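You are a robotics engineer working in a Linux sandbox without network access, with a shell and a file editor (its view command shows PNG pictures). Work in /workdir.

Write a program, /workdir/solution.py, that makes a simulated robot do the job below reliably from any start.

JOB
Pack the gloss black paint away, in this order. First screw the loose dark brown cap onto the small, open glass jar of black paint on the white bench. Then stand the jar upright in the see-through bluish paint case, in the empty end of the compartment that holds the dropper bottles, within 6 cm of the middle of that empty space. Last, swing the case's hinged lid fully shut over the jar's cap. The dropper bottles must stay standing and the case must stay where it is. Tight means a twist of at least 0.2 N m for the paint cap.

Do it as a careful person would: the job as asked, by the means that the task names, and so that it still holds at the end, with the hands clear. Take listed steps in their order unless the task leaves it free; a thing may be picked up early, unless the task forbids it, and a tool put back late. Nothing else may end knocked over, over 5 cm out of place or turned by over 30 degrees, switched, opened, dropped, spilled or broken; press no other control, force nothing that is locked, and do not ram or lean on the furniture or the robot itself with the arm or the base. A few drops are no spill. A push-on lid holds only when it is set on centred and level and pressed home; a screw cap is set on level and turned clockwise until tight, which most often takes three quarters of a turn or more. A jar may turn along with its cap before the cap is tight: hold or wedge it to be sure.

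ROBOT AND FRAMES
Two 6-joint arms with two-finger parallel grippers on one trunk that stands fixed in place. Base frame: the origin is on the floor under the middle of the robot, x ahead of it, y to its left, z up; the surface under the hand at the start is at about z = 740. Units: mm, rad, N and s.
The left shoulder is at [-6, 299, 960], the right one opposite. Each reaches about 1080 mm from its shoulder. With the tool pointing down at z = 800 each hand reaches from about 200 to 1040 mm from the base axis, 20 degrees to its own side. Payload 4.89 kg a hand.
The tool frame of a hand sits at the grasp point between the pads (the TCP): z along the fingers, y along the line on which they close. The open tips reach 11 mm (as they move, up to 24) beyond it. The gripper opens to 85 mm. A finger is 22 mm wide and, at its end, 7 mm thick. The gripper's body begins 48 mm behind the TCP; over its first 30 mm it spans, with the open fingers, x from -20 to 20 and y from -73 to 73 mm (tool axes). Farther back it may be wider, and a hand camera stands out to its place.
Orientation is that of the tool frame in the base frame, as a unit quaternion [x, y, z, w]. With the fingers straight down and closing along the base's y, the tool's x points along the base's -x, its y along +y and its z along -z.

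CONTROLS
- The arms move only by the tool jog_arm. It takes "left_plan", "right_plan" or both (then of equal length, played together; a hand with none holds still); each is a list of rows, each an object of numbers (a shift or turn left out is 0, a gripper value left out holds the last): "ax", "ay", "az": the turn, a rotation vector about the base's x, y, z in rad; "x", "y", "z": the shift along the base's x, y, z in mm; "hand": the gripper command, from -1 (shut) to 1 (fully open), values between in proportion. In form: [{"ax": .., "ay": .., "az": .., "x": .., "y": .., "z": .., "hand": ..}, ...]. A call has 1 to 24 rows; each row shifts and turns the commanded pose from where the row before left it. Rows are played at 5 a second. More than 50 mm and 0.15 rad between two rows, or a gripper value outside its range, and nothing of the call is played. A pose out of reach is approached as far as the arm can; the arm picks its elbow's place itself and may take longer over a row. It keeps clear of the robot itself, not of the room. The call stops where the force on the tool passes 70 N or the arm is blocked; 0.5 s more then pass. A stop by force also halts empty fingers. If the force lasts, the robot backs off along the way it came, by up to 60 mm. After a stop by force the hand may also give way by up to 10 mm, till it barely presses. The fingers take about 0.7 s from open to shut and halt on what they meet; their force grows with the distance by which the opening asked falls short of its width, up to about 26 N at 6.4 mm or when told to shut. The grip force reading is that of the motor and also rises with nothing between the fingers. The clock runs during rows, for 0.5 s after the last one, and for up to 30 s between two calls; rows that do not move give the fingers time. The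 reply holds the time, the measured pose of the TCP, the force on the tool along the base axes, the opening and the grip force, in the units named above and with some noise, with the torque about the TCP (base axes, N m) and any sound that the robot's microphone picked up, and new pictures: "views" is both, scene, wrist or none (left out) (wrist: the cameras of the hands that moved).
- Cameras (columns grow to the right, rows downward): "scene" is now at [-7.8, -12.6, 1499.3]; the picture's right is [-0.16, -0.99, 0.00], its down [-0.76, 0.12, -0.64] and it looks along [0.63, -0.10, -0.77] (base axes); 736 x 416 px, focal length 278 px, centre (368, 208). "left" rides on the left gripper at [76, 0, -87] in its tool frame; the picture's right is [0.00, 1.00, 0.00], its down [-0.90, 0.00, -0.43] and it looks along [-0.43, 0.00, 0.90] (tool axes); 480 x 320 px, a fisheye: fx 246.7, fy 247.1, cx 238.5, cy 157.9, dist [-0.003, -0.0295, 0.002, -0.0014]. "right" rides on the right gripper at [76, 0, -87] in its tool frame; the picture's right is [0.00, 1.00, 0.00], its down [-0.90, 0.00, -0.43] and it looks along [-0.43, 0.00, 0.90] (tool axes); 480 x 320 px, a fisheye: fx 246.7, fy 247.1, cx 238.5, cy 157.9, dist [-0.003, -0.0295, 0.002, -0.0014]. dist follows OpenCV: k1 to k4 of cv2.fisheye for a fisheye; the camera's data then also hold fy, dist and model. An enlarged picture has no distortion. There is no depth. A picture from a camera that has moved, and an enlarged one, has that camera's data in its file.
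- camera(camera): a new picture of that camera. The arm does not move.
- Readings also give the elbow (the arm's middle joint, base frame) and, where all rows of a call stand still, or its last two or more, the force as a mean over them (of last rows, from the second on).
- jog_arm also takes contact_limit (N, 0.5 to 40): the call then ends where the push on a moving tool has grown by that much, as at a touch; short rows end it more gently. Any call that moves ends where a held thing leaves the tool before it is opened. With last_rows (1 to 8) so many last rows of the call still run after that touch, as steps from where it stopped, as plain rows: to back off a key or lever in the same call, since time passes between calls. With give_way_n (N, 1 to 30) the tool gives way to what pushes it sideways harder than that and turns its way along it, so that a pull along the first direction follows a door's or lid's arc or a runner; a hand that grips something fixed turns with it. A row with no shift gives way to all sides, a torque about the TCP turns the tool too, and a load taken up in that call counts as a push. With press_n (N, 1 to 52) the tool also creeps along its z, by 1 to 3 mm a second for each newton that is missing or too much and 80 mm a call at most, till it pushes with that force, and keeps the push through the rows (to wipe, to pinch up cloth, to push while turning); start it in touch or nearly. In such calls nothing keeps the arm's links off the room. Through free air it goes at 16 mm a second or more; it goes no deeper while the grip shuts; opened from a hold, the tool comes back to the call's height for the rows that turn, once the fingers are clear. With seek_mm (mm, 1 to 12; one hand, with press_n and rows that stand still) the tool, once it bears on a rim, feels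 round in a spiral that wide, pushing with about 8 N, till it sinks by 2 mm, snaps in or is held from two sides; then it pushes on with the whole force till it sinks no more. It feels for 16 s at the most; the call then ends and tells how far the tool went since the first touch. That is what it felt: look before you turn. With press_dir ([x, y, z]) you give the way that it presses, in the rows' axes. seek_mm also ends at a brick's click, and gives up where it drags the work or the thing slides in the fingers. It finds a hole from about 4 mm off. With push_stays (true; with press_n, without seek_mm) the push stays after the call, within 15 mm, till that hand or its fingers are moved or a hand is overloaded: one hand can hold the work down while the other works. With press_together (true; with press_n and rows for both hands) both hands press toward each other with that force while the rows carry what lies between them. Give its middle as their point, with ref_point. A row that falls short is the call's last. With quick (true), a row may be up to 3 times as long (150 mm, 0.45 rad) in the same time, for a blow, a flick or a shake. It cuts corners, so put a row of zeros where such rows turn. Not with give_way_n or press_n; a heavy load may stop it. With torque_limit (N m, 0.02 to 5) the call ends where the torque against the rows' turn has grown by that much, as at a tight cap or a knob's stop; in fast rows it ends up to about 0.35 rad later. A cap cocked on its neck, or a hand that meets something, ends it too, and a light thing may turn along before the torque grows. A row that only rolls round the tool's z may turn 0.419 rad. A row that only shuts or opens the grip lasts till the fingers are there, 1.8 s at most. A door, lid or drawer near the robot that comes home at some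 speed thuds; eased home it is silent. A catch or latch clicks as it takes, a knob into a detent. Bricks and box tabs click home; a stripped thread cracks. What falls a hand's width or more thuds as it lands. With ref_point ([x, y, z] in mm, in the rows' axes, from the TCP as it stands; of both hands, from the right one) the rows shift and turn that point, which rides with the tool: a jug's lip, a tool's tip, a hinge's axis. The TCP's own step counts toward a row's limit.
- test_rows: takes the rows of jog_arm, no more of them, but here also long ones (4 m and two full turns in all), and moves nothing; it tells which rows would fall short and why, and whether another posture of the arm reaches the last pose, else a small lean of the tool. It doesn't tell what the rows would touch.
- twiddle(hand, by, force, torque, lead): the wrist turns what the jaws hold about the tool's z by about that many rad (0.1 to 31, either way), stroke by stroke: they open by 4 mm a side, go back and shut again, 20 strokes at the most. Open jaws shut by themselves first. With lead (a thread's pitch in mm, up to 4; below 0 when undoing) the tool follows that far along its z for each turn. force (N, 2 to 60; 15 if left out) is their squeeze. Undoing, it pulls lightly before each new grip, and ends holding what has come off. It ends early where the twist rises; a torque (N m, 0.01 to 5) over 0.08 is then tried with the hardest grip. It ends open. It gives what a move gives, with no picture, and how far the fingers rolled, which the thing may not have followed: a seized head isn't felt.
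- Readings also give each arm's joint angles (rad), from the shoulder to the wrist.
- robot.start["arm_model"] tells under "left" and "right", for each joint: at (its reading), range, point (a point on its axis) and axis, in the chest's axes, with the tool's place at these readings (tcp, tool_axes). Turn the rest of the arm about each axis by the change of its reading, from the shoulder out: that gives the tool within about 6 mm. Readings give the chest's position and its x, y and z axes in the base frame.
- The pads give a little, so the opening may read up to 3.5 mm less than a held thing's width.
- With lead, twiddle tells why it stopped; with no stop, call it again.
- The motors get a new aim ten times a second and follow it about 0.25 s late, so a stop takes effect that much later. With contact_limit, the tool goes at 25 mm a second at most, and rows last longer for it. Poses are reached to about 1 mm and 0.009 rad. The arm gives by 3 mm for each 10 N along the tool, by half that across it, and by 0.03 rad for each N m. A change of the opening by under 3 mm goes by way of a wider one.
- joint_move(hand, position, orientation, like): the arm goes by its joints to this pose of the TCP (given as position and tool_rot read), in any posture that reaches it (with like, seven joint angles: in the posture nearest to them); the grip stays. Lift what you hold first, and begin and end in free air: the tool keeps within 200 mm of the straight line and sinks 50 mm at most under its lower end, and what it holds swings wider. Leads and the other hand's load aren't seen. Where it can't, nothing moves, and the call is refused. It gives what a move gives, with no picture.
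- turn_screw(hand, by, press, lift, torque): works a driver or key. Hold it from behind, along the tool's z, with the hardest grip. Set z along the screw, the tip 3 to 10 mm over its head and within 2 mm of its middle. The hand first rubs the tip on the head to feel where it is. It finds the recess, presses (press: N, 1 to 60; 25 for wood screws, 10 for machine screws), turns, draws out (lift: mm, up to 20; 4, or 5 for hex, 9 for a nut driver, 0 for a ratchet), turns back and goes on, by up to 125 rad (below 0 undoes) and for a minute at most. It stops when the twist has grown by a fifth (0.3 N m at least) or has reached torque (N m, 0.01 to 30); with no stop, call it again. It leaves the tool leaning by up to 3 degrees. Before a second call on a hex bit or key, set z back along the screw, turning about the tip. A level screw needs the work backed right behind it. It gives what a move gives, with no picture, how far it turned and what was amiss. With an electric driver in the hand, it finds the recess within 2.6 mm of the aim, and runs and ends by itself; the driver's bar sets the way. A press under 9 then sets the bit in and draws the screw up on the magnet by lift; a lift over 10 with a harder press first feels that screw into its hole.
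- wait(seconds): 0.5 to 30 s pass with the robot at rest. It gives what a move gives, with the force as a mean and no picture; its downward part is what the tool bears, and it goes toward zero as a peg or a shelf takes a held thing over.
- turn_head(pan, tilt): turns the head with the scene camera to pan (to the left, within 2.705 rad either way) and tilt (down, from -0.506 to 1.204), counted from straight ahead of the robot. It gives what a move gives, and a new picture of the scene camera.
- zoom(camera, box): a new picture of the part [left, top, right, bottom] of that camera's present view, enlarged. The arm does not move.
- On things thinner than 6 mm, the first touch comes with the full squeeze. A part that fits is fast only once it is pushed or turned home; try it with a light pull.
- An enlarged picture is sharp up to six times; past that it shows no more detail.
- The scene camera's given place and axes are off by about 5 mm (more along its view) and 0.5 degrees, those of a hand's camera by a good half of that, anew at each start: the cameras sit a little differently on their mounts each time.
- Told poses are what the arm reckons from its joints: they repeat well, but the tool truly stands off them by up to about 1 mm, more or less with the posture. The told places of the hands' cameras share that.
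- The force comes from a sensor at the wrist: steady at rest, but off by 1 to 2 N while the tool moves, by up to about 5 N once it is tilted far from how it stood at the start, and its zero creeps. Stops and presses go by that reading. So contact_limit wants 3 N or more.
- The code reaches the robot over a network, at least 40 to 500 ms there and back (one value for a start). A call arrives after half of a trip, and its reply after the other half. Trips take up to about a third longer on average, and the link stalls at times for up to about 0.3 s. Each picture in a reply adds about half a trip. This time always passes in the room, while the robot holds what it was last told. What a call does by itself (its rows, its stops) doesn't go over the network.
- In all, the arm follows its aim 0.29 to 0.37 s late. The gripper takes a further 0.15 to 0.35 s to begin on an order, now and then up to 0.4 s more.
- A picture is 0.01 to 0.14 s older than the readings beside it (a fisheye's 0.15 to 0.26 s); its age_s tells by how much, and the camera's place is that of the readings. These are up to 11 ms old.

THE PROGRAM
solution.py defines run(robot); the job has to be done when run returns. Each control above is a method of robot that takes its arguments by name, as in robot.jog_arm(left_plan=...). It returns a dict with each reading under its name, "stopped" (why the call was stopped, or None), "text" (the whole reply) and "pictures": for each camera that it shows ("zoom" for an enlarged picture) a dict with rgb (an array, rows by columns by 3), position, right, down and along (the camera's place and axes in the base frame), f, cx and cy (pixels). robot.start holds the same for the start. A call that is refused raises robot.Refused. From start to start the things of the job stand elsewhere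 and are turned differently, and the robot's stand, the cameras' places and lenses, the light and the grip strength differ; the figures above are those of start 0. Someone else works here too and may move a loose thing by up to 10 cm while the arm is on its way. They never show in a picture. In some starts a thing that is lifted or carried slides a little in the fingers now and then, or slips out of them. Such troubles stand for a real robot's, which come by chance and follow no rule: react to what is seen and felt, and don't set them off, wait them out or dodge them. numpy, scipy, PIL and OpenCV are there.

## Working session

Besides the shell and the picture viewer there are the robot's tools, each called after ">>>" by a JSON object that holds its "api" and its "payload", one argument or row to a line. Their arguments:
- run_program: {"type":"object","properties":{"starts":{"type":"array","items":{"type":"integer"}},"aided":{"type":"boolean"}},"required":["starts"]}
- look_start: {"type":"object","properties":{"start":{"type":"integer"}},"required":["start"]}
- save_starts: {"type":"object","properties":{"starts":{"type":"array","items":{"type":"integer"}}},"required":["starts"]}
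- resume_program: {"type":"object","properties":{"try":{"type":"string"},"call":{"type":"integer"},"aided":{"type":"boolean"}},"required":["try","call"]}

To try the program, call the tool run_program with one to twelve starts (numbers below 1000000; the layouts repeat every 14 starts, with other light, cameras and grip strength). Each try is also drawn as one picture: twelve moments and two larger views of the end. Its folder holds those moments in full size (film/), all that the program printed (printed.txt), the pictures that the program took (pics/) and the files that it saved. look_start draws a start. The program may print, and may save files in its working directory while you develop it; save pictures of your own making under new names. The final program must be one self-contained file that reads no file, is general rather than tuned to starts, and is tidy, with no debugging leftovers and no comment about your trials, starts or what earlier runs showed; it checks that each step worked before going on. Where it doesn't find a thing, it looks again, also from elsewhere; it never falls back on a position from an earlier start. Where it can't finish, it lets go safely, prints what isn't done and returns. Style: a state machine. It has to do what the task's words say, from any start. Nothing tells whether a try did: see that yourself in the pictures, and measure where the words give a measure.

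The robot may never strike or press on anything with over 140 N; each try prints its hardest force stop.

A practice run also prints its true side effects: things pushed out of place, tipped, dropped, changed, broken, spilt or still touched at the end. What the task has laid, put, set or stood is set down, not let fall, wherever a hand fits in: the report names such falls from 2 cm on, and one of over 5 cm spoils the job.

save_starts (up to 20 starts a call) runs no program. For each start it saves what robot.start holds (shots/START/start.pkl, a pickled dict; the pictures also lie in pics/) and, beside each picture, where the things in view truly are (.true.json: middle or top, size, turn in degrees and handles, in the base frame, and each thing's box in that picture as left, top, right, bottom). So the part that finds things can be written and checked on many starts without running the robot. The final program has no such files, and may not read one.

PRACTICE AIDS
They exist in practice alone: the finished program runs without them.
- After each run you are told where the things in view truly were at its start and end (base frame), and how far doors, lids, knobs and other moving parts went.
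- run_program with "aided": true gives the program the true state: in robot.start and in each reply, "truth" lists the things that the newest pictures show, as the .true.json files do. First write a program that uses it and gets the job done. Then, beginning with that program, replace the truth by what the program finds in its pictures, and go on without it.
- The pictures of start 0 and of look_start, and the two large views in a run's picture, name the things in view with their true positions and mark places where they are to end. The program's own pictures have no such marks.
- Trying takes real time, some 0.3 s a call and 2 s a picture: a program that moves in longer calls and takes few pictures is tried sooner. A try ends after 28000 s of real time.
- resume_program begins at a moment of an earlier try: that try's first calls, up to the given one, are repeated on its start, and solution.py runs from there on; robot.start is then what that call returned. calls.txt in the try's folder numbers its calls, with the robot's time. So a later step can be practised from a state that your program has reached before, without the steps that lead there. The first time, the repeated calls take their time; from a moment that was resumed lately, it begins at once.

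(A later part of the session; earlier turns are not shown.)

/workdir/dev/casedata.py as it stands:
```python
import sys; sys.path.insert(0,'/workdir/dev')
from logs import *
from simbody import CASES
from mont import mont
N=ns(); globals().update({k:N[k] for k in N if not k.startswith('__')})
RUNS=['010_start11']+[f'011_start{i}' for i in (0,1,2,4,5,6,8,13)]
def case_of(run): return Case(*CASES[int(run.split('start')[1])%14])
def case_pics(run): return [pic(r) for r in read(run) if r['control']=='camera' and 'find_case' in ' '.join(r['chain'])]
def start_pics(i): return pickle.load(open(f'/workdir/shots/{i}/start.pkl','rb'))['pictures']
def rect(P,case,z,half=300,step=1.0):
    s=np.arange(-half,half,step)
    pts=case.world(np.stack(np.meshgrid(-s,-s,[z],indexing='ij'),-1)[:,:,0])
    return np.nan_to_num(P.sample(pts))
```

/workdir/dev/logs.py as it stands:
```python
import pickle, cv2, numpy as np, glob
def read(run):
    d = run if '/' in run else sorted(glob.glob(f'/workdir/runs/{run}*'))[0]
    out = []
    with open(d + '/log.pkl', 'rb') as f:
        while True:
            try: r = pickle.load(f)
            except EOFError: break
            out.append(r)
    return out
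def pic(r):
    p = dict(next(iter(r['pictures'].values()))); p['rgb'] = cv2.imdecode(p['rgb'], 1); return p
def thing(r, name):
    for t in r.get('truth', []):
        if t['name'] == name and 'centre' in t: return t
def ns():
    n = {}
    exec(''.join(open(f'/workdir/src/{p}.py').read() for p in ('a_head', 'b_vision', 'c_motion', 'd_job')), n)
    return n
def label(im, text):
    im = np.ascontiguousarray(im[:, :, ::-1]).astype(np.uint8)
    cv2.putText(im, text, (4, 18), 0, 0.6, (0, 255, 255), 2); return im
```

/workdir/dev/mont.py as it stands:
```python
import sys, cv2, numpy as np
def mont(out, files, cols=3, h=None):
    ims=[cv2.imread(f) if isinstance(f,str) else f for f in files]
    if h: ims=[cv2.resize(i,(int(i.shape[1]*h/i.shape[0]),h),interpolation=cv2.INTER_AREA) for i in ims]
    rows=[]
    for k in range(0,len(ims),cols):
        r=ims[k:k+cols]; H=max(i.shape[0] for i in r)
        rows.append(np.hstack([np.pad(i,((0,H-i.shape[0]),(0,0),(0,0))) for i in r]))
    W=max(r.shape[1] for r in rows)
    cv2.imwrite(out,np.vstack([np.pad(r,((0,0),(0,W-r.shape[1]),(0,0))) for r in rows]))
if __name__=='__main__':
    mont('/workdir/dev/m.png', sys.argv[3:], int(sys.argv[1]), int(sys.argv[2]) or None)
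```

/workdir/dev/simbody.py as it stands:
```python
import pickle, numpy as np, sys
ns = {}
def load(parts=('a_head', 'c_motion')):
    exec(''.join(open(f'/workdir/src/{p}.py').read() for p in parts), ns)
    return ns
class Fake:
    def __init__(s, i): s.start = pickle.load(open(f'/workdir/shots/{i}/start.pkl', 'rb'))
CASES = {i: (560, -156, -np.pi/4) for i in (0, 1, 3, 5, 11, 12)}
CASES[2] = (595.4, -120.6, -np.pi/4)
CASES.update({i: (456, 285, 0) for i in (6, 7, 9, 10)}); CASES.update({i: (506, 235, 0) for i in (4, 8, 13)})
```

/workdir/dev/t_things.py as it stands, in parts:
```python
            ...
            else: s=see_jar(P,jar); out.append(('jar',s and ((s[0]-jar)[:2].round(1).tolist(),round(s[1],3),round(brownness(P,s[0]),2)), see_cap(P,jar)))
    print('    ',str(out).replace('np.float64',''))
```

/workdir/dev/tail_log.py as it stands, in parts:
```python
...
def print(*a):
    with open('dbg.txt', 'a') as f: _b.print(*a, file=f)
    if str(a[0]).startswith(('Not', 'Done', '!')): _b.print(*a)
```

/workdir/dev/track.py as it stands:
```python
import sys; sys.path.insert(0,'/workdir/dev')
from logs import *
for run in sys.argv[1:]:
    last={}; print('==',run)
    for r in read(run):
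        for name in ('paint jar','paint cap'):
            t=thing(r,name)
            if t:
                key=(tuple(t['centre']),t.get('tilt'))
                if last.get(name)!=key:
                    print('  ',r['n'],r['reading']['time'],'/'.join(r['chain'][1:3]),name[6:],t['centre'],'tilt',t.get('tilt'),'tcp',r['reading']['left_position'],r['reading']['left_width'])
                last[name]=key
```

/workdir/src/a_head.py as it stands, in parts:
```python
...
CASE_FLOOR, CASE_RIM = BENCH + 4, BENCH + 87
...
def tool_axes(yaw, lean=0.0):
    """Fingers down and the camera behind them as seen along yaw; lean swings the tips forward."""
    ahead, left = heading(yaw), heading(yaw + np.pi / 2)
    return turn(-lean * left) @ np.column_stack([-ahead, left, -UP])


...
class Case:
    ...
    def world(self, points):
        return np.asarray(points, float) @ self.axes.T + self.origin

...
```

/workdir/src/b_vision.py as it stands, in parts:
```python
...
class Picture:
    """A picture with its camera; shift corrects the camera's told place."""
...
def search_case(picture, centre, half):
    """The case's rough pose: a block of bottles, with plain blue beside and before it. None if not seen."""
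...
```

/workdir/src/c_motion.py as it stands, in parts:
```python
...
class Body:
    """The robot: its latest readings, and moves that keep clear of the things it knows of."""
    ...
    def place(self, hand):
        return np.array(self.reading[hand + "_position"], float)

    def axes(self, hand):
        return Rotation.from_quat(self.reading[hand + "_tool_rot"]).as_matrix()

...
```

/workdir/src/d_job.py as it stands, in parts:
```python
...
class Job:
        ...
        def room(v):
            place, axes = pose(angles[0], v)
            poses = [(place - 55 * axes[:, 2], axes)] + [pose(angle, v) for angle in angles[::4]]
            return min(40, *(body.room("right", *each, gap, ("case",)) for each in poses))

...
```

>>> {"api": "run_program", "payload": {
  "starts": [1001,1002,1003,1004,1005,1006,1007,1008,1009,1010,1011,1012],
  "aided": true
}}

```text
start 1001: the program ran to its end; ended at 34 s after 14 calls; force stops 0; side effects: none; picture: runs/014_start1001/film.png
truly, at the start (base frame, mm): paint jar middle [378.0, 614.0, 763.0], turned 149.0 degrees; paint case top [456.0, 285.0, 744.0], turned 180.0 degrees; paint case lid middle [561.0, 285.0, 948.0], turned to 100.0 degrees (shut 0.0, open 100.0); dropper bottle middle [468.0, 110.0, 784.0], turned -180.0 degrees; dropper bottle middle [495.0, 110.0, 784.0], turned -180.0 degrees; dropper bottle middle [441.0, 110.0, 784.0], turned -180.0 degrees; dropper bottle middle [522.0, 110.0, 784.0], turned -180.0 degrees; dropper bottle middle [468.0, 137.0, 784.0], turned -180.0 degrees; dropper bottle middle [441.0, 137.0, 784.0], turned -180.0 degrees; dropper bottle middle [388.0, 110.0, 784.0], turned -180.0 degrees; dropper bottle middle [468.0, 163.0, 784.0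], turned -180.0 degrees; dropper bottle middle [388.0, 137.0, 784.0], turned -180.0 degrees; dropper bottle middle [495.0, 164.0, 784.0], turned -180.0 degrees; dropper bottle middle [441.0, 163.0, 784.0], turned -180.0 degrees; dropper bottle middle [522.0, 164.0, 784.0], turned -180.0 degrees; dropper bottle middle [415.0, 163.0, 784.0], turned -180.0 degrees
truly, at the end (base frame, mm): paint jar middle [378.0, 614.0, 763.0], turned 149.0 degrees; paint case top [456.0, 285.0, 744.0], turned 180.0 degrees; paint case lid middle [561.0, 285.0, 948.0], turned to 100.0 degrees (shut 0.0, open 100.0)
truly, parts that move: paint case lid turns from 0 (shut) to 100 (open) degrees: 100 at the start, 100 to 100 on the way, 100 at the end
Not done: screw the cap on, stand the jar in the case, shut the lid (step find_case keeps failing).

start 1002: the program ran to its end; ended at 186 s after 113 calls; force stops 0; side effects: none; picture: runs/014_start1002/film.png
truly, at the start (base frame, mm): paint jar middle [407.0, 756.0, 763.0], turned -73.0 degrees; paint case lid middle [611.0, 235.0, 948.0], turned to 100.0 degrees (shut 0.0, open 100.0); dropper bottle middle [438.0, 60.0, 784.0], turned -180.0 degrees; dropper bottle middle [438.0, 87.0, 784.0], turned -180.0 degrees; dropper bottle middle [438.0, 113.0, 784.0], turned -180.0 degrees; dropper bottle middle [465.0, 113.0, 784.0], turned -180.0 degrees; dropper bottle middle [491.0, 60.0, 784.0], turned -180.0 degrees; dropper bottle middle [491.0, 87.0, 784.0], turned -180.0 degrees; dropper bottle middle [464.0, 140.0, 784.0], turned -180.0 degrees; dropper bottle middle [438.0, 167.0, 784.0], turned -180.0 degrees; dropper bottle middle [491.0, 113.0, 784.0], turned -180.0 degrees; dropper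 bottle middle [464.0, 167.0, 784.0], turned -180.0 degrees; dropper bottle middle [491.0, 140.0, 784.0], turned -180.0 degrees; dropper bottle middle [518.0, 60.0, 784.0], turned -180.0 degrees; dropper bottle middle [518.0, 87.0, 784.0], turned -180.0 degrees; dropper bottle middle [438.0, 194.0, 784.0], turned -180.0 degrees
truly, at the end (base frame, mm): paint jar middle [508.0, 367.0, 767.0], turned -174.0 degrees; paint case top [506.0, 235.0, 744.0], turned 180.0 degrees; paint case lid middle [467.0, 235.0, 826.0], turned to -0.0 degrees (shut 0.0, open 100.0); dropper bottle middle [438.0, 221.0, 784.0], turned -180.0 degrees; dropper bottle middle [438.0, 274.0, 784.0], turned -180.0 degrees; dropper bottle middle [438.0, 194.0, 784.0], turned -180.0 degrees; paint case middle [471.0, 235.0, 784.0], turned 180.0 degrees; dropper bottle middle [438.0, 301.0, 784.0], turned -180.0 degrees; dropper bottle middle [438.0, 167.0, 784.0], turned -180.0 degrees; dropper bottle middle [464.0, 221.0, 784.0], turned -180.0 degrees; dropper bottle middle [464.0, 274.0, 784.0], turned -180.0 degrees; dropper bottle middle [464.0, 194.0, 784.0], turned -180.0 degrees; dropper bottle middle [464.0, 301.0, 784.0], turned -180.0 degrees; dropper bottle middle [464.0, 167.0, 784.0], turned -180.0 degrees; dropper bottle middle [491.0, 247.0, 784.0], turned -180.0 degrees; dropper bottle middle [491.0, 221.0, 784.0], turned -180.0 degrees
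truly, parts that move: paint case lid turns from 0 (shut) to 100 (open) degrees: 100 at the start, -0 to 100 on the way, -0 at the end; airbrush trigger slides from 0 (shut) to 4 (open) mm: -0 at the start, -0 to -0 on the way, -0 at the end; pressure knob turns from 0 (shut) to 240 (open) degrees: 120 at the start, 120 to 120 on the way, 120 at the end; compressor switch turns from -14 (shut) to 14 (open) degrees: -14 at the start, -14 to -14 on the way, -14 at the end
! peck
! peck
! peck
! peck
! peck
! seek None [404.2 755.4 802.6]
Done: the capped jar stands in the shut case.

start 1003: the program ran to its end; ended at 173 s after 88 calls; force stops 0; side effects: none; picture: runs/014_start1003/film.png
truly, at the start (base frame, mm): paint jar middle [409.0, 694.0, 763.0], turned 178.0 degrees; paint case lid middle [561.0, 285.0, 948.0], turned to 100.0 degrees (shut 0.0, open 100.0); dropper bottle middle [388.0, 110.0, 784.0], turned -180.0 degrees; dropper bottle middle [388.0, 137.0, 784.0], turned -180.0 degrees; dropper bottle middle [441.0, 110.0, 784.0], turned -180.0 degrees; dropper bottle middle [441.0, 137.0, 784.0], turned -180.0 degrees; dropper bottle middle [388.0, 163.0, 784.0], turned -180.0 degrees; dropper bottle middle [468.0, 110.0, 784.0], turned -180.0 degrees; dropper bottle middle [415.0, 163.0, 784.0], turned -180.0 degrees; dropper bottle middle [468.0, 137.0, 784.0], turned -180.0 degrees; dropper bottle middle [441.0, 163.0, 784.0], turned -180.0 degrees; dropper bottle middle [495.0, 110.0, 784.0], turned -180.0 degrees; dropper bottle middle [414.0, 190.0, 784.0], turned -180.0 degrees; dropper bottle middle [468.0, 163.0, 784.0], turned -180.0 degrees; dropper bottle middle [441.0, 190.0, 784.0], turned -180.0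 degrees; dropper bottle middle [522.0, 110.0, 784.0], turned -180.0 degrees
truly, at the end (base frame, mm): paint jar middle [458.0, 416.0, 767.0], turned 79.0 degrees; paint case top [456.0, 285.0, 744.0], turned 180.0 degrees; paint case lid middle [417.0, 285.0, 826.0], turned to -0.0 degrees (shut 0.0, open 100.0); dropper bottle middle [388.0, 244.0, 784.0], turned -180.0 degrees; dropper bottle middle [388.0, 217.0, 784.0], turned -180.0 degrees; dropper bottle middle [388.0, 271.0, 784.0], turned -180.0 degrees; dropper bottle middle [414.0, 244.0, 784.0], turned -180.0 degrees; dropper bottle middle [388.0, 163.0, 784.0], turned -180.0 degrees; dropper bottle middle [414.0, 217.0, 784.0], turned -180.0 degrees; paint case middle [421.0, 285.0, 784.0], turned 180.0 degrees; dropper bottle middle [414.0, 271.0, 784.0], turned -180.0 degrees; dropper bottle middle [414.0, 190.0, 784.0], turned -180.0 degrees; dropper bottle middle [388.0, 324.0, 784.0], turned -180.0 degrees; dropper bottle middle [388.0, 137.0, 784.0], turned -180.0 degrees; dropper bottle middle [415.0, 163.0, 784.0], turned -180.0 degrees; dropper bottle middle [441.0, 217.0, 784.0], turned -180.0 degrees
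truly, parts that move: paint case lid turns from 0 (shut) to 100 (open) degrees: 100 at the start, -0 to 100 on the way, -0 at the end; airbrush trigger slides from 0 (shut) to 4 (open) mm: -0 at the start, -0 to -0 on the way, -0 at the end; pressure knob turns from 0 (shut) to 240 (open) degrees: 120 at the start, 120 to 120 on the way, 120 at the end
Done: the capped jar stands in the shut case.

start 1004: the program ran to its end; ended at 173 s after 107 calls; force stops 0; side effects: none; picture: runs/014_start1004/film.png
truly, at the start (base frame, mm): paint jar middle [345.0, 822.0, 763.0], turned 75.0 degrees; paint case lid middle [561.0, 285.0, 948.0], turned to 100.0 degrees (shut 0.0, open 100.0)
truly, at the end (base frame, mm): paint jar middle [460.0, 418.0, 767.0], turned -24.0 degrees; paint case top [456.0, 285.0, 744.0], turned 180.0 degrees; paint case lid middle [417.0, 285.0, 826.0], turned to -0.0 degrees (shut 0.0, open 100.0); dropper bottle middle [388.0, 244.0, 784.0], turned -180.0 degrees; dropper bottle middle [388.0, 217.0, 784.0], turned -180.0 degrees; dropper bottle middle [388.0, 271.0, 784.0], turned -180.0 degrees; dropper bottle middle [414.0, 244.0, 784.0], turned -180.0 degrees; dropper bottle middle [414.0, 217.0, 784.0], turned -180.0 degrees; dropper bottle middle [388.0, 163.0, 784.0], turned -180.0 degrees; dropper bottle middle [414.0, 271.0, 784.0], turned -180.0 degrees; paint case middle [421.0, 285.0, 784.0], turned 180.0 degrees; dropper bottle middle [414.0, 190.0, 784.0], turned -180.0 degrees; dropper bottle middle [388.0, 324.0, 784.0], turned -180.0 degrees; dropper bottle middle [415.0, 163.0, 784.0], turned -180.0 degrees; dropper bottle middle [388.0, 137.0, 784.0], turned -180.0 degrees; dropper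 bottle middle [441.0, 217.0, 784.0], turned -180.0 degrees
truly, parts that move: paint case lid turns from 0 (shut) to 100 (open) degrees: 100 at the start, -0 to 100 on the way, -0 at the end; airbrush trigger slides from 0 (shut) to 4 (open) mm: -0 at the start, -0 to -0 on the way, -0 at the end; pressure knob turns from 0 (shut) to 240 (open) degrees: 120 at the start, 120 to 120 on the way, 120 at the end
! peck
! peck
! peck
! peck
! peck
! seek stopped in row 2 (left hand): it sank and bears again, or is held from two sides; the commanded pose is now the measured one [343.9 819.7 802.6]
Done: the capped jar stands in the shut case.

start 1005: the program ran to its end; ended at 150 s after 95 calls; force stops 0; side effects: none; picture: runs/014_start1005/film.png
truly, at the start (base frame, mm): paint jar middle [737.0, 180.0, 763.0], turned -17.0 degrees; paint case lid middle [634.0, -231.0, 948.0], turned to 100.0 degrees (shut 0.0, open 100.0); dropper bottle middle [463.0, -156.0, 784.0], turned 135.0 degrees; dropper bottle middle [482.0, -137.0, 784.0], turned 135.0 degrees; dropper bottle middle [482.0, -175.0, 784.0], turned 135.0 degrees; dropper bottle middle [463.0, -194.0, 784.0], turned 135.0 degrees; dropper bottle middle [501.0, -156.0, 784.0], turned 135.0 degrees; dropper bottle middle [425.0, -194.0, 784.0], turned 135.0 degrees; dropper bottle middle [501.0, -118.0, 784.0], turned 135.0 degrees; dropper bottle middle [444.0, -213.0, 784.0], turned 135.0 degrees; dropper bottle middle [501.0, -194.0, 784.0], turned 135.0 degrees; dropper bottle middle [520.0, -137.0, 784.0], turned 135.0 degrees; dropper bottle middle [482.0, -213.0, 784.0], turned 135.0 degrees; dropper bottle middle [406.0, -213.0, 784.0], turned 135.0 degrees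; dropper bottle middle [463.0, -232.0, 784.0], turned 135.0 degrees; dropper bottle middle [539.0, -156.0, 784.0], turned 135.0 degrees
truly, at the end (base frame, mm): paint jar middle [654.0, -64.0, 767.0], turned -115.0 degrees; paint case top [560.0, -156.0, 744.0], turned 135.0 degrees; paint case lid middle [531.0, -128.0, 826.0], turned to -0.0 degrees (shut 0.0, open 100.0); dropper bottle middle [501.0, -118.0, 784.0], turned 135.0 degrees; dropper bottle middle [482.0, -137.0, 784.0], turned 135.0 degrees; dropper bottle middle [539.0, -80.0, 784.0], turned 135.0 degrees; paint case middle [534.0, -131.0, 784.0], turned 135.0 degrees; dropper bottle middle [463.0, -156.0, 784.0], turned 135.0 degrees; dropper bottle middle [520.0, -137.0, 784.0], turned 135.0 degrees; dropper bottle middle [558.0, -61.0, 784.0], turned 135.0 degrees; dropper bottle middle [501.0, -156.0, 784.0], turned 135.0 degrees; dropper bottle middle [558.0, -99.0, 784.0], turned 135.0 degrees; dropper bottle middle [482.0, -175.0, 784.0], turned 135.0 degrees; dropper bottle middle [577.0, -80.0, 784.0], turned 135.0 degrees; dropper bottle middle [539.0, -156.0, 784.0], turned 135.0 degrees; dropper bottle middle [558.0, -137.0, 784.0], turned 135.0 degrees
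truly, parts that move: paint case lid turns from 0 (shut) to 100 (open) degrees: 100 at the start, -0 to 100 on the way, -0 at the end; airbrush trigger slides from 0 (shut) to 4 (open) mm: -0 at the start, -0 to -0 on the way, -0 at the end
Done: the capped jar stands in the shut case.

start 1006: the program ran to its end; ended at 173 s after 102 calls; force stops 0; side effects: none; picture: runs/014_start1006/film.png
truly, at the start (base frame, mm): paint jar middle [709.0, 33.0, 763.0], turned -76.0 degrees; paint case top [560.0, -156.0, 744.0], turned 135.0 degrees; paint case lid middle [634.0, -231.0, 948.0], turned to 100.0 degrees (shut 0.0, open 100.0); dropper bottle middle [520.0, -213.0, 784.0], turned 135.0 degrees; dropper bottle middle [539.0, -194.0, 784.0], turned 135.0 degrees; dropper bottle middle [501.0, -194.0, 784.0], turned 135.0 degrees; dropper bottle middle [539.0, -232.0, 784.0], turned 135.0 degrees; dropper bottle middle [501.0, -232.0, 784.0], turned 135.0 degrees; dropper bottle middle [558.0, -213.0, 784.0], turned 135.0 degrees; dropper bottle middle [482.0, -213.0, 784.0], turned 135.0 degrees; dropper bottle middle [520.0, -251.0, 784.0], turned 135.0 degrees; dropper bottle middle [558.0, -175.0, 784.0], turned 135.0 degrees; dropper bottle middle [482.0, -175.0, 784.0], turned 135.0 degrees; dropper bottle middle [539.0, -156.0, 784.0], turned 135.0 degrees; dropper bottle middle [501.0, -156.0, 784.0], turned 135.0 degrees; dropper bottle middle [577.0, -194.0, 784.0], turned 135.0 degrees
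truly, at the end (base frame, mm): paint jar middle [656.0, -64.0, 767.0], turned 5.0 degrees; paint case top [560.0, -156.0, 744.0], turned 135.0 degrees; paint case lid middle [531.0, -128.0, 826.0], turned to -0.0 degrees (shut 0.0, open 100.0); dropper bottle middle [501.0, -118.0, 784.0], turned 135.0 degrees; dropper bottle middle [539.0, -80.0, 784.0], turned 135.0 degrees; dropper bottle middle [482.0, -137.0, 784.0], turned 135.0 degrees; paint case middle [534.0, -131.0, 784.0], turned 135.0 degrees; dropper bottle middle [558.0, -61.0, 784.0], turned 135.0 degrees; dropper bottle middle [520.0, -137.0, 784.0], turned 135.0 degrees; dropper bottle middle [463.0, -156.0, 784.0], turned 135.0 degrees; dropper bottle middle [558.0, -99.0, 784.0], turned 135.0 degrees; dropper bottle middle [501.0, -156.0, 784.0], turned 135.0 degrees; dropper bottle middle [577.0, -80.0, 784.0], turned 135.0 degrees; dropper bottle middle [482.0, -175.0, 784.0], turned 135.0 degrees; dropper bottle middle [558.0, -137.0, 784.0], turned 135.0 degrees; dropper bottle middle [539.0, -156.0, 784.0], turned 135.0 degrees
truly, parts that move: paint case lid turns from 0 (shut) to 100 (open) degrees: 100 at the start, -0 to 100 on the way, -0 at the end
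Done: the capped jar stands in the shut case.

start 1007: the program ran to its end; ended at 204 s after 121 calls; force stops 0; side effects: none; picture: runs/014_start1007/film.png
truly, at the start (base frame, mm): paint jar middle [456.0, 467.0, 763.0], turned -35.0 degrees; paint case lid middle [611.0, 235.0, 948.0], turned to 100.0 degrees (shut 0.0, open 100.0); dropper bottle middle [438.0, 87.0, 784.0], turned -180.0 degrees; dropper bottle middle [438.0, 60.0, 784.0], turned -180.0 degrees; dropper bottle middle [438.0, 113.0, 784.0], turned -180.0 degrees; dropper bottle middle [465.0, 113.0, 784.0], turned -180.0 degrees; dropper bottle middle [464.0, 140.0, 784.0], turned -180.0 degrees; dropper bottle middle [438.0, 167.0, 784.0], turned -180.0 degrees; dropper bottle middle [491.0, 87.0, 784.0], turned -180.0 degrees
truly, at the end (base frame, mm): paint jar middle [510.0, 368.0, 767.0], turned 73.0 degrees; paint case top [506.0, 235.0, 744.0], turned 180.0 degrees; paint case lid middle [467.0, 235.0, 826.0], turned to -0.0 degrees (shut 0.0, open 100.0); dropper bottle middle [438.0, 221.0, 784.0], turned -180.0 degrees; dropper bottle middle [438.0, 194.0, 784.0], turned -180.0 degrees; dropper bottle middle [438.0, 274.0, 784.0], turned -180.0 degrees; paint case middle [471.0, 235.0, 784.0], turned 180.0 degrees; dropper bottle middle [438.0, 167.0, 784.0], turned -180.0 degrees; dropper bottle middle [438.0, 301.0, 784.0], turned -180.0 degrees; dropper bottle middle [464.0, 221.0, 784.0], turned -180.0 degrees; dropper bottle middle [464.0, 194.0, 784.0], turned -180.0 degrees; dropper bottle middle [464.0, 274.0, 784.0], turned -180.0 degrees; dropper bottle middle [464.0, 167.0, 784.0], turned -180.0 degrees; dropper bottle middle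 [464.0, 301.0, 784.0], turned -180.0 degrees; dropper bottle middle [491.0, 221.0, 784.0], turned -180.0 degrees; dropper bottle middle [491.0, 247.0, 784.0], turned -180.0 degrees
truly, parts that move: paint case lid turns from 0 (shut) to 100 (open) degrees: 100 at the start, -0 to 100 on the way, -0 at the end; airbrush trigger slides from 0 (shut) to 4 (open) mm: -0 at the start, -0 to -0 on the way, -0 at the end
! peck
! peck
! peck
Done: the capped jar stands in the shut case.

start 1008: the program ran to its end; ended at 153 s after 85 calls; force stops 0; side effects: none; picture: runs/014_start1008/film.png
truly, at the start (base frame, mm): paint jar middle [785.0, 10.0, 763.0], turned -99.0 degrees; paint case top [560.0, -157.0, 744.0], turned 135.0 degrees; paint case lid middle [634.0, -231.0, 948.0], turned to 100.0 degrees (shut 0.0, open 100.0)
truly, at the end (base frame, mm): paint jar middle [655.0, -66.0, 767.0], turned 161.0 degrees; paint case top [560.0, -156.0, 744.0], turned 135.0 degrees; paint case lid middle [531.0, -128.0, 826.0], turned to -0.0 degrees (shut 0.0, open 100.0); dropper bottle middle [501.0, -118.0, 784.0], turned 135.0 degrees; dropper bottle middle [539.0, -80.0, 784.0], turned 135.0 degrees; dropper bottle middle [482.0, -137.0, 784.0], turned 135.0 degrees; paint case middle [534.0, -131.0, 784.0], turned 135.0 degrees; dropper bottle middle [558.0, -61.0, 784.0], turned 135.0 degrees; dropper bottle middle [463.0, -156.0, 784.0], turned 135.0 degrees; dropper bottle middle [520.0, -137.0, 784.0], turned 135.0 degrees; dropper bottle middle [558.0, -99.0, 784.0], turned 135.0 degrees; dropper bottle middle [501.0, -156.0, 784.0], turned 135.0 degrees; dropper bottle middle [577.0, -80.0, 784.0], turned 135.0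 degrees; dropper bottle middle [482.0, -175.0, 784.0], turned 135.0 degrees; dropper bottle middle [558.0, -137.0, 784.0], turned 135.0 degrees; dropper bottle middle [539.0, -156.0, 784.0], turned 135.0 degrees
truly, parts that move: paint case lid turns from 0 (shut) to 100 (open) degrees: 100 at the start, -0 to 100 on the way, -0 at the end; airbrush trigger slides from 0 (shut) to 4 (open) mm: -0 at the start, -0 to -0 on the way, -0 at the end
Done: the capped jar stands in the shut case.

start 1009: the program ran to its end; ended at 207 s after 111 calls; force stops 0; side effects: none; picture: runs/014_start1009/film.png
truly, at the start (base frame, mm): paint jar middle [946.0, 215.0, 763.0], turned -149.0 degrees; paint case top [560.0, -157.0, 744.0], turned 135.0 degrees; paint case lid middle [634.0, -231.0, 948.0], turned to 100.0 degrees (shut 0.0, open 100.0); dropper bottle middle [463.0, -156.0, 784.0], turned 135.0 degrees; dropper bottle middle [482.0, -137.0, 784.0], turned 135.0 degrees; dropper bottle middle [482.0, -175.0, 784.0], turned 135.0 degrees; dropper bottle middle [501.0, -156.0, 784.0], turned 135.0 degrees; dropper bottle middle [463.0, -194.0, 784.0], turned 135.0 degrees; dropper bottle middle [501.0, -118.0, 784.0], turned 135.0 degrees; dropper bottle middle [425.0, -194.0, 784.0], turned 135.0 degrees; dropper bottle middle [520.0, -137.0, 784.0], turned 135.0 degrees; dropper bottle middle [444.0, -213.0, 784.0], turned 135.0 degrees; dropper bottle middle [501.0, -194.0, 784.0], turned 135.0 degrees; dropper bottle middle [482.0, -213.0, 784.0], turned 135.0 degrees; dropper bottle middle [406.0, -213.0, 784.0], turned 135.0 degrees; dropper bottle middle [539.0, -156.0, 784.0], turned 135.0 degrees
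truly, at the end (base frame, mm): paint jar middle [656.0, -63.0, 767.0], turned 111.0 degrees; paint case top [560.0, -156.0, 744.0], turned 135.0 degrees; paint case lid middle [531.0, -128.0, 826.0], turned to -0.0 degrees (shut 0.0, open 100.0); dropper bottle middle [501.0, -118.0, 784.0], turned 135.0 degrees; dropper bottle middle [539.0, -80.0, 784.0], turned 135.0 degrees; dropper bottle middle [482.0, -137.0, 784.0], turned 135.0 degrees; paint case middle [534.0, -131.0, 784.0], turned 135.0 degrees; dropper bottle middle [558.0, -61.0, 784.0], turned 135.0 degrees; dropper bottle middle [520.0, -137.0, 784.0], turned 135.0 degrees; dropper bottle middle [463.0, -156.0, 784.0], turned 135.0 degrees; dropper bottle middle [558.0, -99.0, 784.0], turned 135.0 degrees; dropper bottle middle [501.0, -156.0, 784.0], turned 135.0 degrees; dropper bottle middle [577.0, -80.0, 784.0], turned 135.0 degrees; dropper bottle middle [482.0, -175.0, 784.0], turned 135.0 degrees; dropper bottle middle [558.0, -137.0, 784.0], turned 135.0 degrees; dropper bottle middle [539.0, -156.0, 784.0], turned 135.0 degrees
truly, parts that move: paint case lid turns from 0 (shut) to 100 (open) degrees: 100 at the start, -0 to 100 on the way, -0 at the end; airbrush trigger slides from 0 (shut) to 4 (open) mm: -0 at the start, -0 to -0 on the way, -0 at the end; pressure knob turns from 0 (shut) to 240 (open) degrees: 120 at the start, 120 to 120 on the way, 120 at the end; compressor switch turns from -14 (shut) to 14 (open) degrees: -14 at the start, -14 to -14 on the way, -14 at the end
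! slid [3.8 4.8]
Done: the capped jar stands in the shut case.

start 1010: the program ran to its end; ended at 147 s after 88 calls; force stops 0; side effects: none; picture: runs/014_start1010/film.png
truly, at the start (base frame, mm): paint jar middle [831.0, 339.0, 763.0], turned 157.0 degrees; paint case top [595.0, -121.0, 744.0], turned 135.0 degrees; paint case lid middle [669.0, -195.0, 948.0], turned to 100.0 degrees (shut 0.0, open 100.0)
truly, at the end (base frame, mm): paint jar middle [689.0, -28.0, 767.0], turned 58.0 degrees; paint case top [595.0, -121.0, 744.0], turned 135.0 degrees; paint case lid middle [567.0, -93.0, 826.0], turned to -0.0 degrees (shut 0.0, open 100.0); dropper bottle middle [536.0, -83.0, 784.0], turned 135.0 degrees; dropper bottle middle [517.0, -102.0, 784.0], turned 135.0 degrees; dropper bottle middle [574.0, -45.0, 784.0], turned 135.0 degrees; paint case middle [570.0, -96.0, 784.0], turned 135.0 degrees; dropper bottle middle [498.0, -120.0, 784.0], turned 135.0 degrees; dropper bottle middle [593.0, -26.0, 784.0], turned 135.0 degrees; dropper bottle middle [555.0, -101.0, 784.0], turned 135.0 degrees; dropper bottle middle [536.0, -120.0, 784.0], turned 135.0 degrees; dropper bottle middle [593.0, -63.0, 784.0], turned 135.0 degrees; dropper bottle middle [517.0, -139.0, 784.0], turned 135.0 degrees; dropper bottle middle [612.0, -45.0, 784.0], turned 135.0 degrees; dropper bottle middle [574.0, -120.0, 784.0], turned 135.0 degrees; dropper bottle middle [593.0, -101.0, 784.0], turned 135.0 degrees
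truly, parts that move: paint case lid turns from 0 (shut) to 100 (open) degrees: 100 at the start, -0 to 100 on the way, -0 at the end; airbrush trigger slides from 0 (shut) to 4 (open) mm: -0 at the start, -0 to -0 on the way, -0 at the end
Done: the capped jar stands in the shut case.

start 1011: the program ran to its end; ended at 172 s after 106 calls; force stops 0; side effects: none; picture: runs/014_start1011/film.png
truly, at the start (base frame, mm): paint jar middle [692.0, 81.0, 763.0], turned 130.0 degrees; paint case top [560.0, -156.0, 744.0], turned 135.0 degrees; paint case lid middle [634.0, -231.0, 948.0], turned to 100.0 degrees (shut 0.0, open 100.0)
truly, at the end (base frame, mm): paint jar middle [654.0, -64.0, 767.0], turned 29.0 degrees; paint case top [560.0, -156.0, 744.0], turned 135.0 degrees; paint case lid middle [531.0, -128.0, 826.0], turned to -0.0 degrees (shut 0.0, open 100.0); dropper bottle middle [501.0, -118.0, 784.0], turned 135.0 degrees; dropper bottle middle [482.0, -137.0, 784.0], turned 135.0 degrees; dropper bottle middle [539.0, -80.0, 784.0], turned 135.0 degrees; paint case middle [534.0, -131.0, 784.0], turned 135.0 degrees; dropper bottle middle [463.0, -156.0, 784.0], turned 135.0 degrees; dropper bottle middle [558.0, -61.0, 784.0], turned 135.0 degrees; dropper bottle middle [520.0, -137.0, 784.0], turned 135.0 degrees; dropper bottle middle [501.0, -156.0, 784.0], turned 135.0 degrees; dropper bottle middle [558.0, -99.0, 784.0], turned 135.0 degrees; dropper bottle middle [482.0, -175.0, 784.0], turned 135.0 degrees; dropper bottle middle [577.0, -80.0, 784.0], turned 135.0 degrees; dropper bottle middle [539.0, -156.0, 784.0], turned 135.0 degrees; dropper bottle middle [558.0, -137.0, 784.0], turned 135.0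 degrees
truly, parts that move: paint case lid turns from 0 (shut) to 100 (open) degrees: 100 at the start, -0 to 100 on the way, -0 at the end; pressure knob turns from 0 (shut) to 240 (open) degrees: 120 at the start, 120 to 120 on the way, 120 at the end; airbrush trigger slides from 0 (shut) to 4 (open) mm: -0 at the start, -0 to -0 on the way, -0 at the end
! slid [4.6 5.8]
Done: the capped jar stands in the shut case.

start 1012: the program ran to its end; ended at 143 s after 83 calls; force stops 0; side effects: none; picture: runs/014_start1012/film.png
truly, at the start (base frame, mm): paint jar middle [380.0, 732.0, 763.0], turned 118.0 degrees; paint case lid middle [611.0, 235.0, 948.0], turned to 100.0 degrees (shut 0.0, open 100.0); dropper bottle middle [438.0, 60.0, 784.0], turned -180.0 degrees; dropper bottle middle [438.0, 87.0, 784.0], turned -180.0 degrees; dropper bottle middle [438.0, 113.0, 784.0], turned -180.0 degrees; dropper bottle middle [491.0, 60.0, 784.0], turned -180.0 degrees; dropper bottle middle [465.0, 113.0, 784.0], turned -180.0 degrees; dropper bottle middle [491.0, 87.0, 784.0], turned -180.0 degrees; dropper bottle middle [464.0, 140.0, 784.0], turned -180.0 degrees; dropper bottle middle [491.0, 113.0, 784.0], turned -180.0 degrees; dropper bottle middle [518.0, 60.0, 784.0], turned -180.0 degrees; dropper bottle middle [438.0, 167.0, 784.0], turned -180.0 degrees; dropper bottle middle [518.0, 87.0, 784.0], turned -180.0 degrees; dropper bottle middle [491.0, 140.0, 784.0], turned -180.0 degrees; dropper bottle middle [464.0, 167.0, 784.0], turned -180.0 degrees; dropper bottle middle [518.0, 113.0, 784.0], turned -180.0 degrees
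truly, at the end (base frame, mm): paint jar middle [509.0, 366.0, 767.0], turned 19.0 degrees; paint case top [506.0, 235.0, 744.0], turned 180.0 degrees; paint case lid middle [467.0, 235.0, 826.0], turned to -0.0 degrees (shut 0.0, open 100.0); dropper bottle middle [438.0, 221.0, 784.0], turned -180.0 degrees; dropper bottle middle [438.0, 194.0, 784.0], turned -180.0 degrees; dropper bottle middle [438.0, 274.0, 784.0], turned -180.0 degrees; paint case middle [471.0, 235.0, 784.0], turned 180.0 degrees; dropper bottle middle [438.0, 167.0, 784.0], turned -180.0 degrees; dropper bottle middle [464.0, 221.0, 784.0], turned -180.0 degrees; dropper bottle middle [438.0, 301.0, 784.0], turned -180.0 degrees; dropper bottle middle [464.0, 194.0, 784.0], turned -180.0 degrees; dropper bottle middle [464.0, 274.0, 784.0], turned -180.0 degrees; dropper bottle middle [464.0, 167.0, 784.0], turned -180.0 degrees; dropper bottle middle [464.0, 301.0, 784.0], turned -180.0 degrees; dropper bottle middle [491.0, 221.0, 784.0], turned -180.0 degrees; dropper bottle middle [491.0, 247.0, 784.0], turned -180.0 degrees
truly, parts that move: paint case lid turns from 0 (shut) to 100 (open) degrees: 100 at the start, -0 to 100 on the way, -0 at the end; airbrush trigger slides from 0 (shut) to 4 (open) mm: -0 at the start, -0 to -0 on the way, -0 at the end; compressor switch turns from -14 (shut) to 14 (open) degrees: -14 at the start, -14 to -14 on the way, -14 at the end
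Done: the capped jar stands in the shut case.
```

```bash
cd /workdir; head -8 runs/014_start1001/dbg.txt; for s in 1002 1004 1007; do echo "== $s"; sed 's/stopped in row.*as the tool got//; s/np.float64//' runs/014_start$s/dbg.txt | sed -n '/measure_jar/,/screw_cap/p' | grep -v "rim\|peck" | cut -c1-130 | awk '/err/{n++; if(n%3)next} {print}'; done; python3 - <<'E'
import sys; sys.path.insert(0,'dev')
from casedata import *
L=read('014_start1001'); ims=[label(pic(r)['rgb'],str(r['n'])) for r in L if r.get('pictures')][:3]
mont('dev/m.png',ims,3,400)
E
```

```text
find_case 0.0
  case score 0.224
measure_case 4.1
find_case 4.1
  case score 0.225
measure_case 9.3
find_case 9.3
  case score 0.225
== 1002
measure_jar 16.8
  shift [ 1.51  1.9  -3.92]
  jar [406.87 756.92 774.91] case [508.5 234.4   0. ] 0.0
take_cap 23.2
  cap (array([499.94934176, 709.81539775, 756.        ]), (1.0058106511483402))
  at [500.1 709.5 766.6] 32.6
  edges [167.7 231.4]
set_cap 39.5
  jar (array([407.25629865, 755.95348114, 771.        ]), (1.0003729000684962)) edges [ 0.1 -0.1] 32.6
  edges [ 1.2 -0.1] 32.6
    err [1.04 0.26 1.7 ]
  touch True [ 0.84  0.16 -0.3 ] 32.6
    err [1.04 0.36 2.3 ]
  touch True [ 0.64  0.86 -0.5 ] 32.6
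    err [0.54 0.66 2.5 ]
  touch True [ 0.44 -0.24 -0.3 ] 32.6
    err [-0.56 -0.04  1.2 ]
  touch True [-1.16  0.36 -0.3 ] 32.6
    err [ 0.04 -0.04  1.4 ]
  touch True [ 0.84  0.16 -0.6 ] 32.6
! seek None [404.2 755.4 802.6]
screw_cap 89.7
== 1004
measure_jar 14.8
  shift [-0.24 -0.36  0.81]
  jar [345.67 822.22 770.19] case [459.9 284.7   0. ] -0.0
take_cap 21.7
  cap (array([450.55224872, 760.0023838 , 756.        ]), (1.0048703435761153))
  at [450.5 760.2 766.4] 32.8
  edges [167.6 234.3]
set_cap 35.5
  jar (array([345.61178966, 822.31345147, 771.        ]), (0.999105012620068)) edges [ 0.2 -0.1] 32.8
  edges [ 1.2 -0.1] 32.8
    err [0.29 1.19 2.1 ]
  touch True [ 0.39  0.49 -0.4 ] 32.8
    err [-0.01  0.19  2.4 ]
  touch True [ 0.09  1.39 -0.4 ] 32.8
    err [-0.81 -0.11  1.3 ]
  touch True [-0.71 -1.01 -0.3 ] 32.8
    err [-0.21 -0.31  2.2 ]
  touch True [-1.31 -0.21 -0.7 ] 32.8
    err [-0.31 -0.31  2.7 ]
  touch True [ 0.89 -0.01 -0.3 ] 32.8
! seek stopped in row 2 (left hand): it sank and bears again, or is held from two sides; the commanded pose is now the measured on
screw_cap 75.6
== 1007
measure_jar 16.7
  shift [-0.01 -1.38  2.32]
  jar [456.77 466.88 768.68] case [509.6 233.5   0. ] -0.004
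take_cap 26.0
  cap (array([500.49159496, 709.67913515, 756.        ]), (1.00002523374099))
  at [500.6 709.8 766.5] 32.4
  edges [169.8 237.5]
set_cap 39.8
  jar (array([456.80675829, 466.8745709 , 771.        ]), (0.9970075682926708)) edges [ 0.2 -0.1] 32.4
  edges [ 0.1 -0.1] 32.4
    err [-0.18 -0.22  2.9 ]
  touch True [ 0.12  0.08 -0.6 ] 32.4
    err [0.56 0.03 1.6 ]
  touch True [-0.18  0.68 -0.4 ] 32.4
    err [-0.43  0.44  1.6 ]
  touch True [ 0.52 -0.42 -0.5 ] 32.4
    err [-0.23  0.23  2.1 ]
  touch True [ -0.78  -0.22 -11.  ] 32.4
screw_cap 70.0
```

View /workdir/dev/m.png

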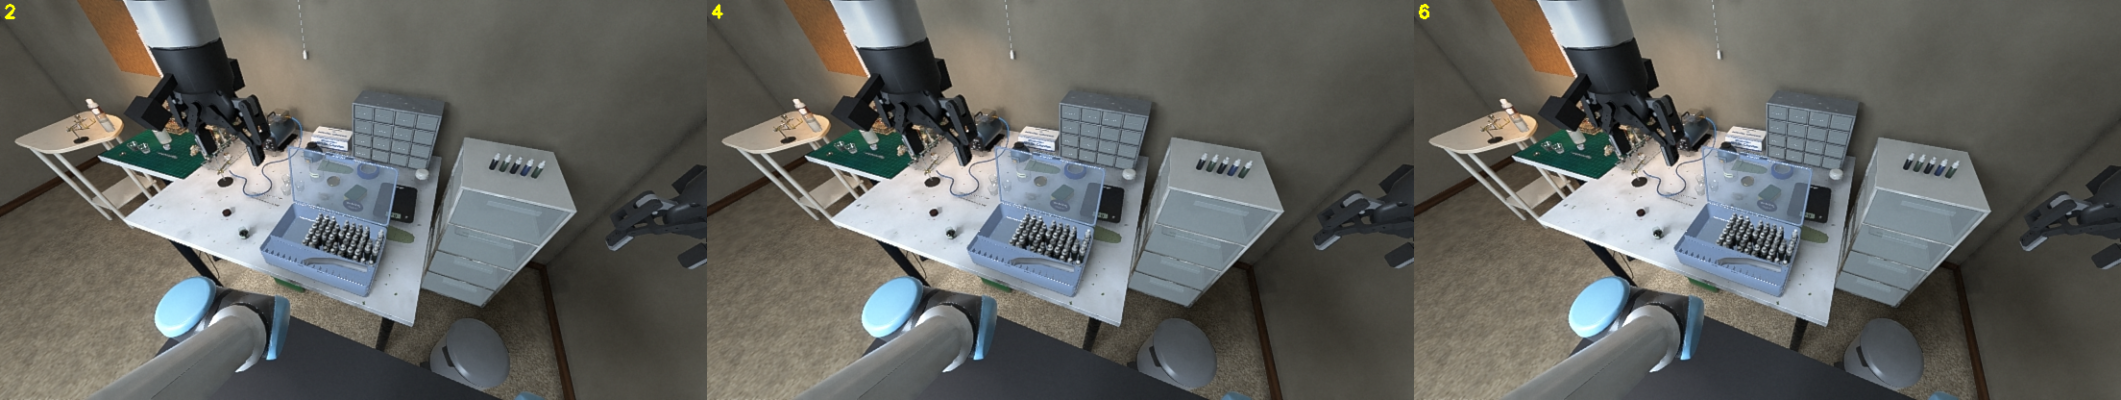

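```bash
cd /workdir && python3 - <<'E'
import sys; sys.path.insert(0,'/workdir/dev')
from casedata import *
from simbody import Fake
L=read('014_start1001'); b=Body(Fake(7)); b.reading=L[1]['reading']; b.case=search_case(Picture(pic(L[1])),(600,0),700)
s=b.place('left'),b.axes('left'); print(s[0], b.room('left',*s), b.case.origin,b.case.yaw, L[1]['reading']['left_joint angles'], b.arms['left'].base, b.arms['left'].upper,b.arms['left'].fore)
g=b.case.world([-45,0,CASE_RIM+260]); print(g,b.room('left',g,tool_axes(b.case.yaw)))
E
for s in 1009 1011; do python3 dev/track.py 014_start$s | grep -B3 -A2 -m1 put_cap_back; done
```

```text
  case score 0.224
[ 226.4  314.7 1296.2] -inf [432. 272.   0.] -0.06981317007977318 [-0.185, -0.668, 0.0, 1.566, 0.901, 1.571, -0.187] [ 60.  420.  959.9] 425.01659187336946 392.04011096512
[ 387.10961774  275.13904132 1087.        ] 149.7691552918328
   23 44.5 take_cap cap [891.0, 184.0, 749.0] tilt 0 tcp [890.7, 183.9, 767.2] 32.9
   25 46.9 take_cap cap [890.0, 184.0, 809.0] tilt 0 tcp [890.4, 184.0, 823.9] 32.9
   26 49.6 set_cap/look_down cap [966.0, 288.0, 810.0] tilt 0 tcp [966.3, 287.7, 825.0] 32.9
   30 52.8 put_cap_back/go cap [890.0, 184.0, 813.0] tilt 1 tcp [889.9, 183.2, 825.3] 32.9
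   31 54.5 put_cap_back/set_down cap [890.0, 184.0, 779.0] tilt 1 tcp [890.4, 183.6, 791.5] 32.9
   32 57.8 put_cap_back/set_down cap [890.0, 184.0, 753.0] tilt 1 tcp [890.4, 183.5, 764.8] 32.9
   5 15.0 survey cap [891.0, 184.0, 748.0] tilt 0 tcp [796.4, 167.9, 1019.9] 85.2
   21 35.4 take_cap cap [891.0, 184.0, 806.0] tilt 0 tcp [891.3, 184.3, 825.2] 32.8
   22 37.6 set_cap/look_down cap [745.0, 135.0, 811.0] tilt 0 tcp [745.5, 135.2, 824.9] 32.8
   26 39.9 put_cap_back/go cap [890.0, 185.0, 810.0] tilt 0 tcp [890.5, 185.5, 824.2] 32.8
   27 41.5 put_cap_back/set_down cap [890.0, 185.0, 778.0] tilt 0 tcp [890.7, 185.1, 792.1] 32.8
   28 44.8 put_cap_back/set_down cap [890.0, 185.0, 749.0] tilt 0 tcp [890.6, 185.2, 763.0] 32.8
```

```bash
cd /workdir && cat > dev/scan.py <<'E'
import sys,os; sys.path.insert(0,'/workdir/dev')
from logs import *
for run in sorted(os.listdir('/workdir/runs')):
    if run[:3]<sys.argv[1] or not os.path.exists(f'/workdir/runs/{run}/log.pkl'): continue
    last={}; rel={}; notes=[]
    for r in read(run):
        tcp=np.array(r['reading']['left_position']); held=28<r['reading']['left_width']<36
        for name in ('paint jar','paint cap'):
            t=thing(r,name)
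            if not t: continue
            c=np.array(t['centre']); near=np.linalg.norm((c-tcp)[:2])<12 and held
            if name in last and not near and not last[name][1] and np.linalg.norm(c-last[name][0])>5: notes.append(f"moved {name} n{r['n']} {r['chain'][1]} {c-last[name][0]}")
            if name=='paint cap':
                if near:
                    d=c-tcp
                    if name in rel and np.linalg.norm(d-rel[name])>2.9: notes.append(f"slid n{r['n']} {r['chain'][1]} {(d-rel[name]).round()} tilt {t.get('tilt')}")
                    if name not in rel or np.linalg.norm(d-rel[name])>2.9: rel[name]=d
                else: rel.pop(name,None)
            if (t.get('tilt') or 0)>4 and not (name in last and last[name][2]>4): notes.append(f"tilt {name} n{r['n']} {r['chain'][1]} {t['tilt']}")
            last[name]=(c,near,t.get('tilt') or 0)
    if notes: print(run,notes[:5])
E
python3 dev/scan.py 010
```

```text
011_start2 ['tilt paint cap n42 set_cap 7']
011_start4 ['slid n47 screw_cap [-0.  6.  0.] tilt 1', 'slid n53 screw_cap [ 0. -4.  0.] tilt 0']
011_start6 ['slid n41 screw_cap [ 1. -5. -0.] tilt 1', 'slid n49 screw_cap [-0.  6.  0.] tilt 0']
011_start8 ['tilt paint cap n41 set_cap 5']
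012_start16 ['slid n55 tighten [-2. -2. -0.] tilt 0']
013_start202 ['slid n27 set_cap [1. 0. 3.] tilt 0']
014_start1009 ['slid n25 take_cap [-1. -0.  3.] tilt 0', 'slid n32 put_cap_back [0. 0. 3.] tilt 1']
014_start1011 ['slid n22 set_cap [-1.  0.  6.] tilt 0']
```

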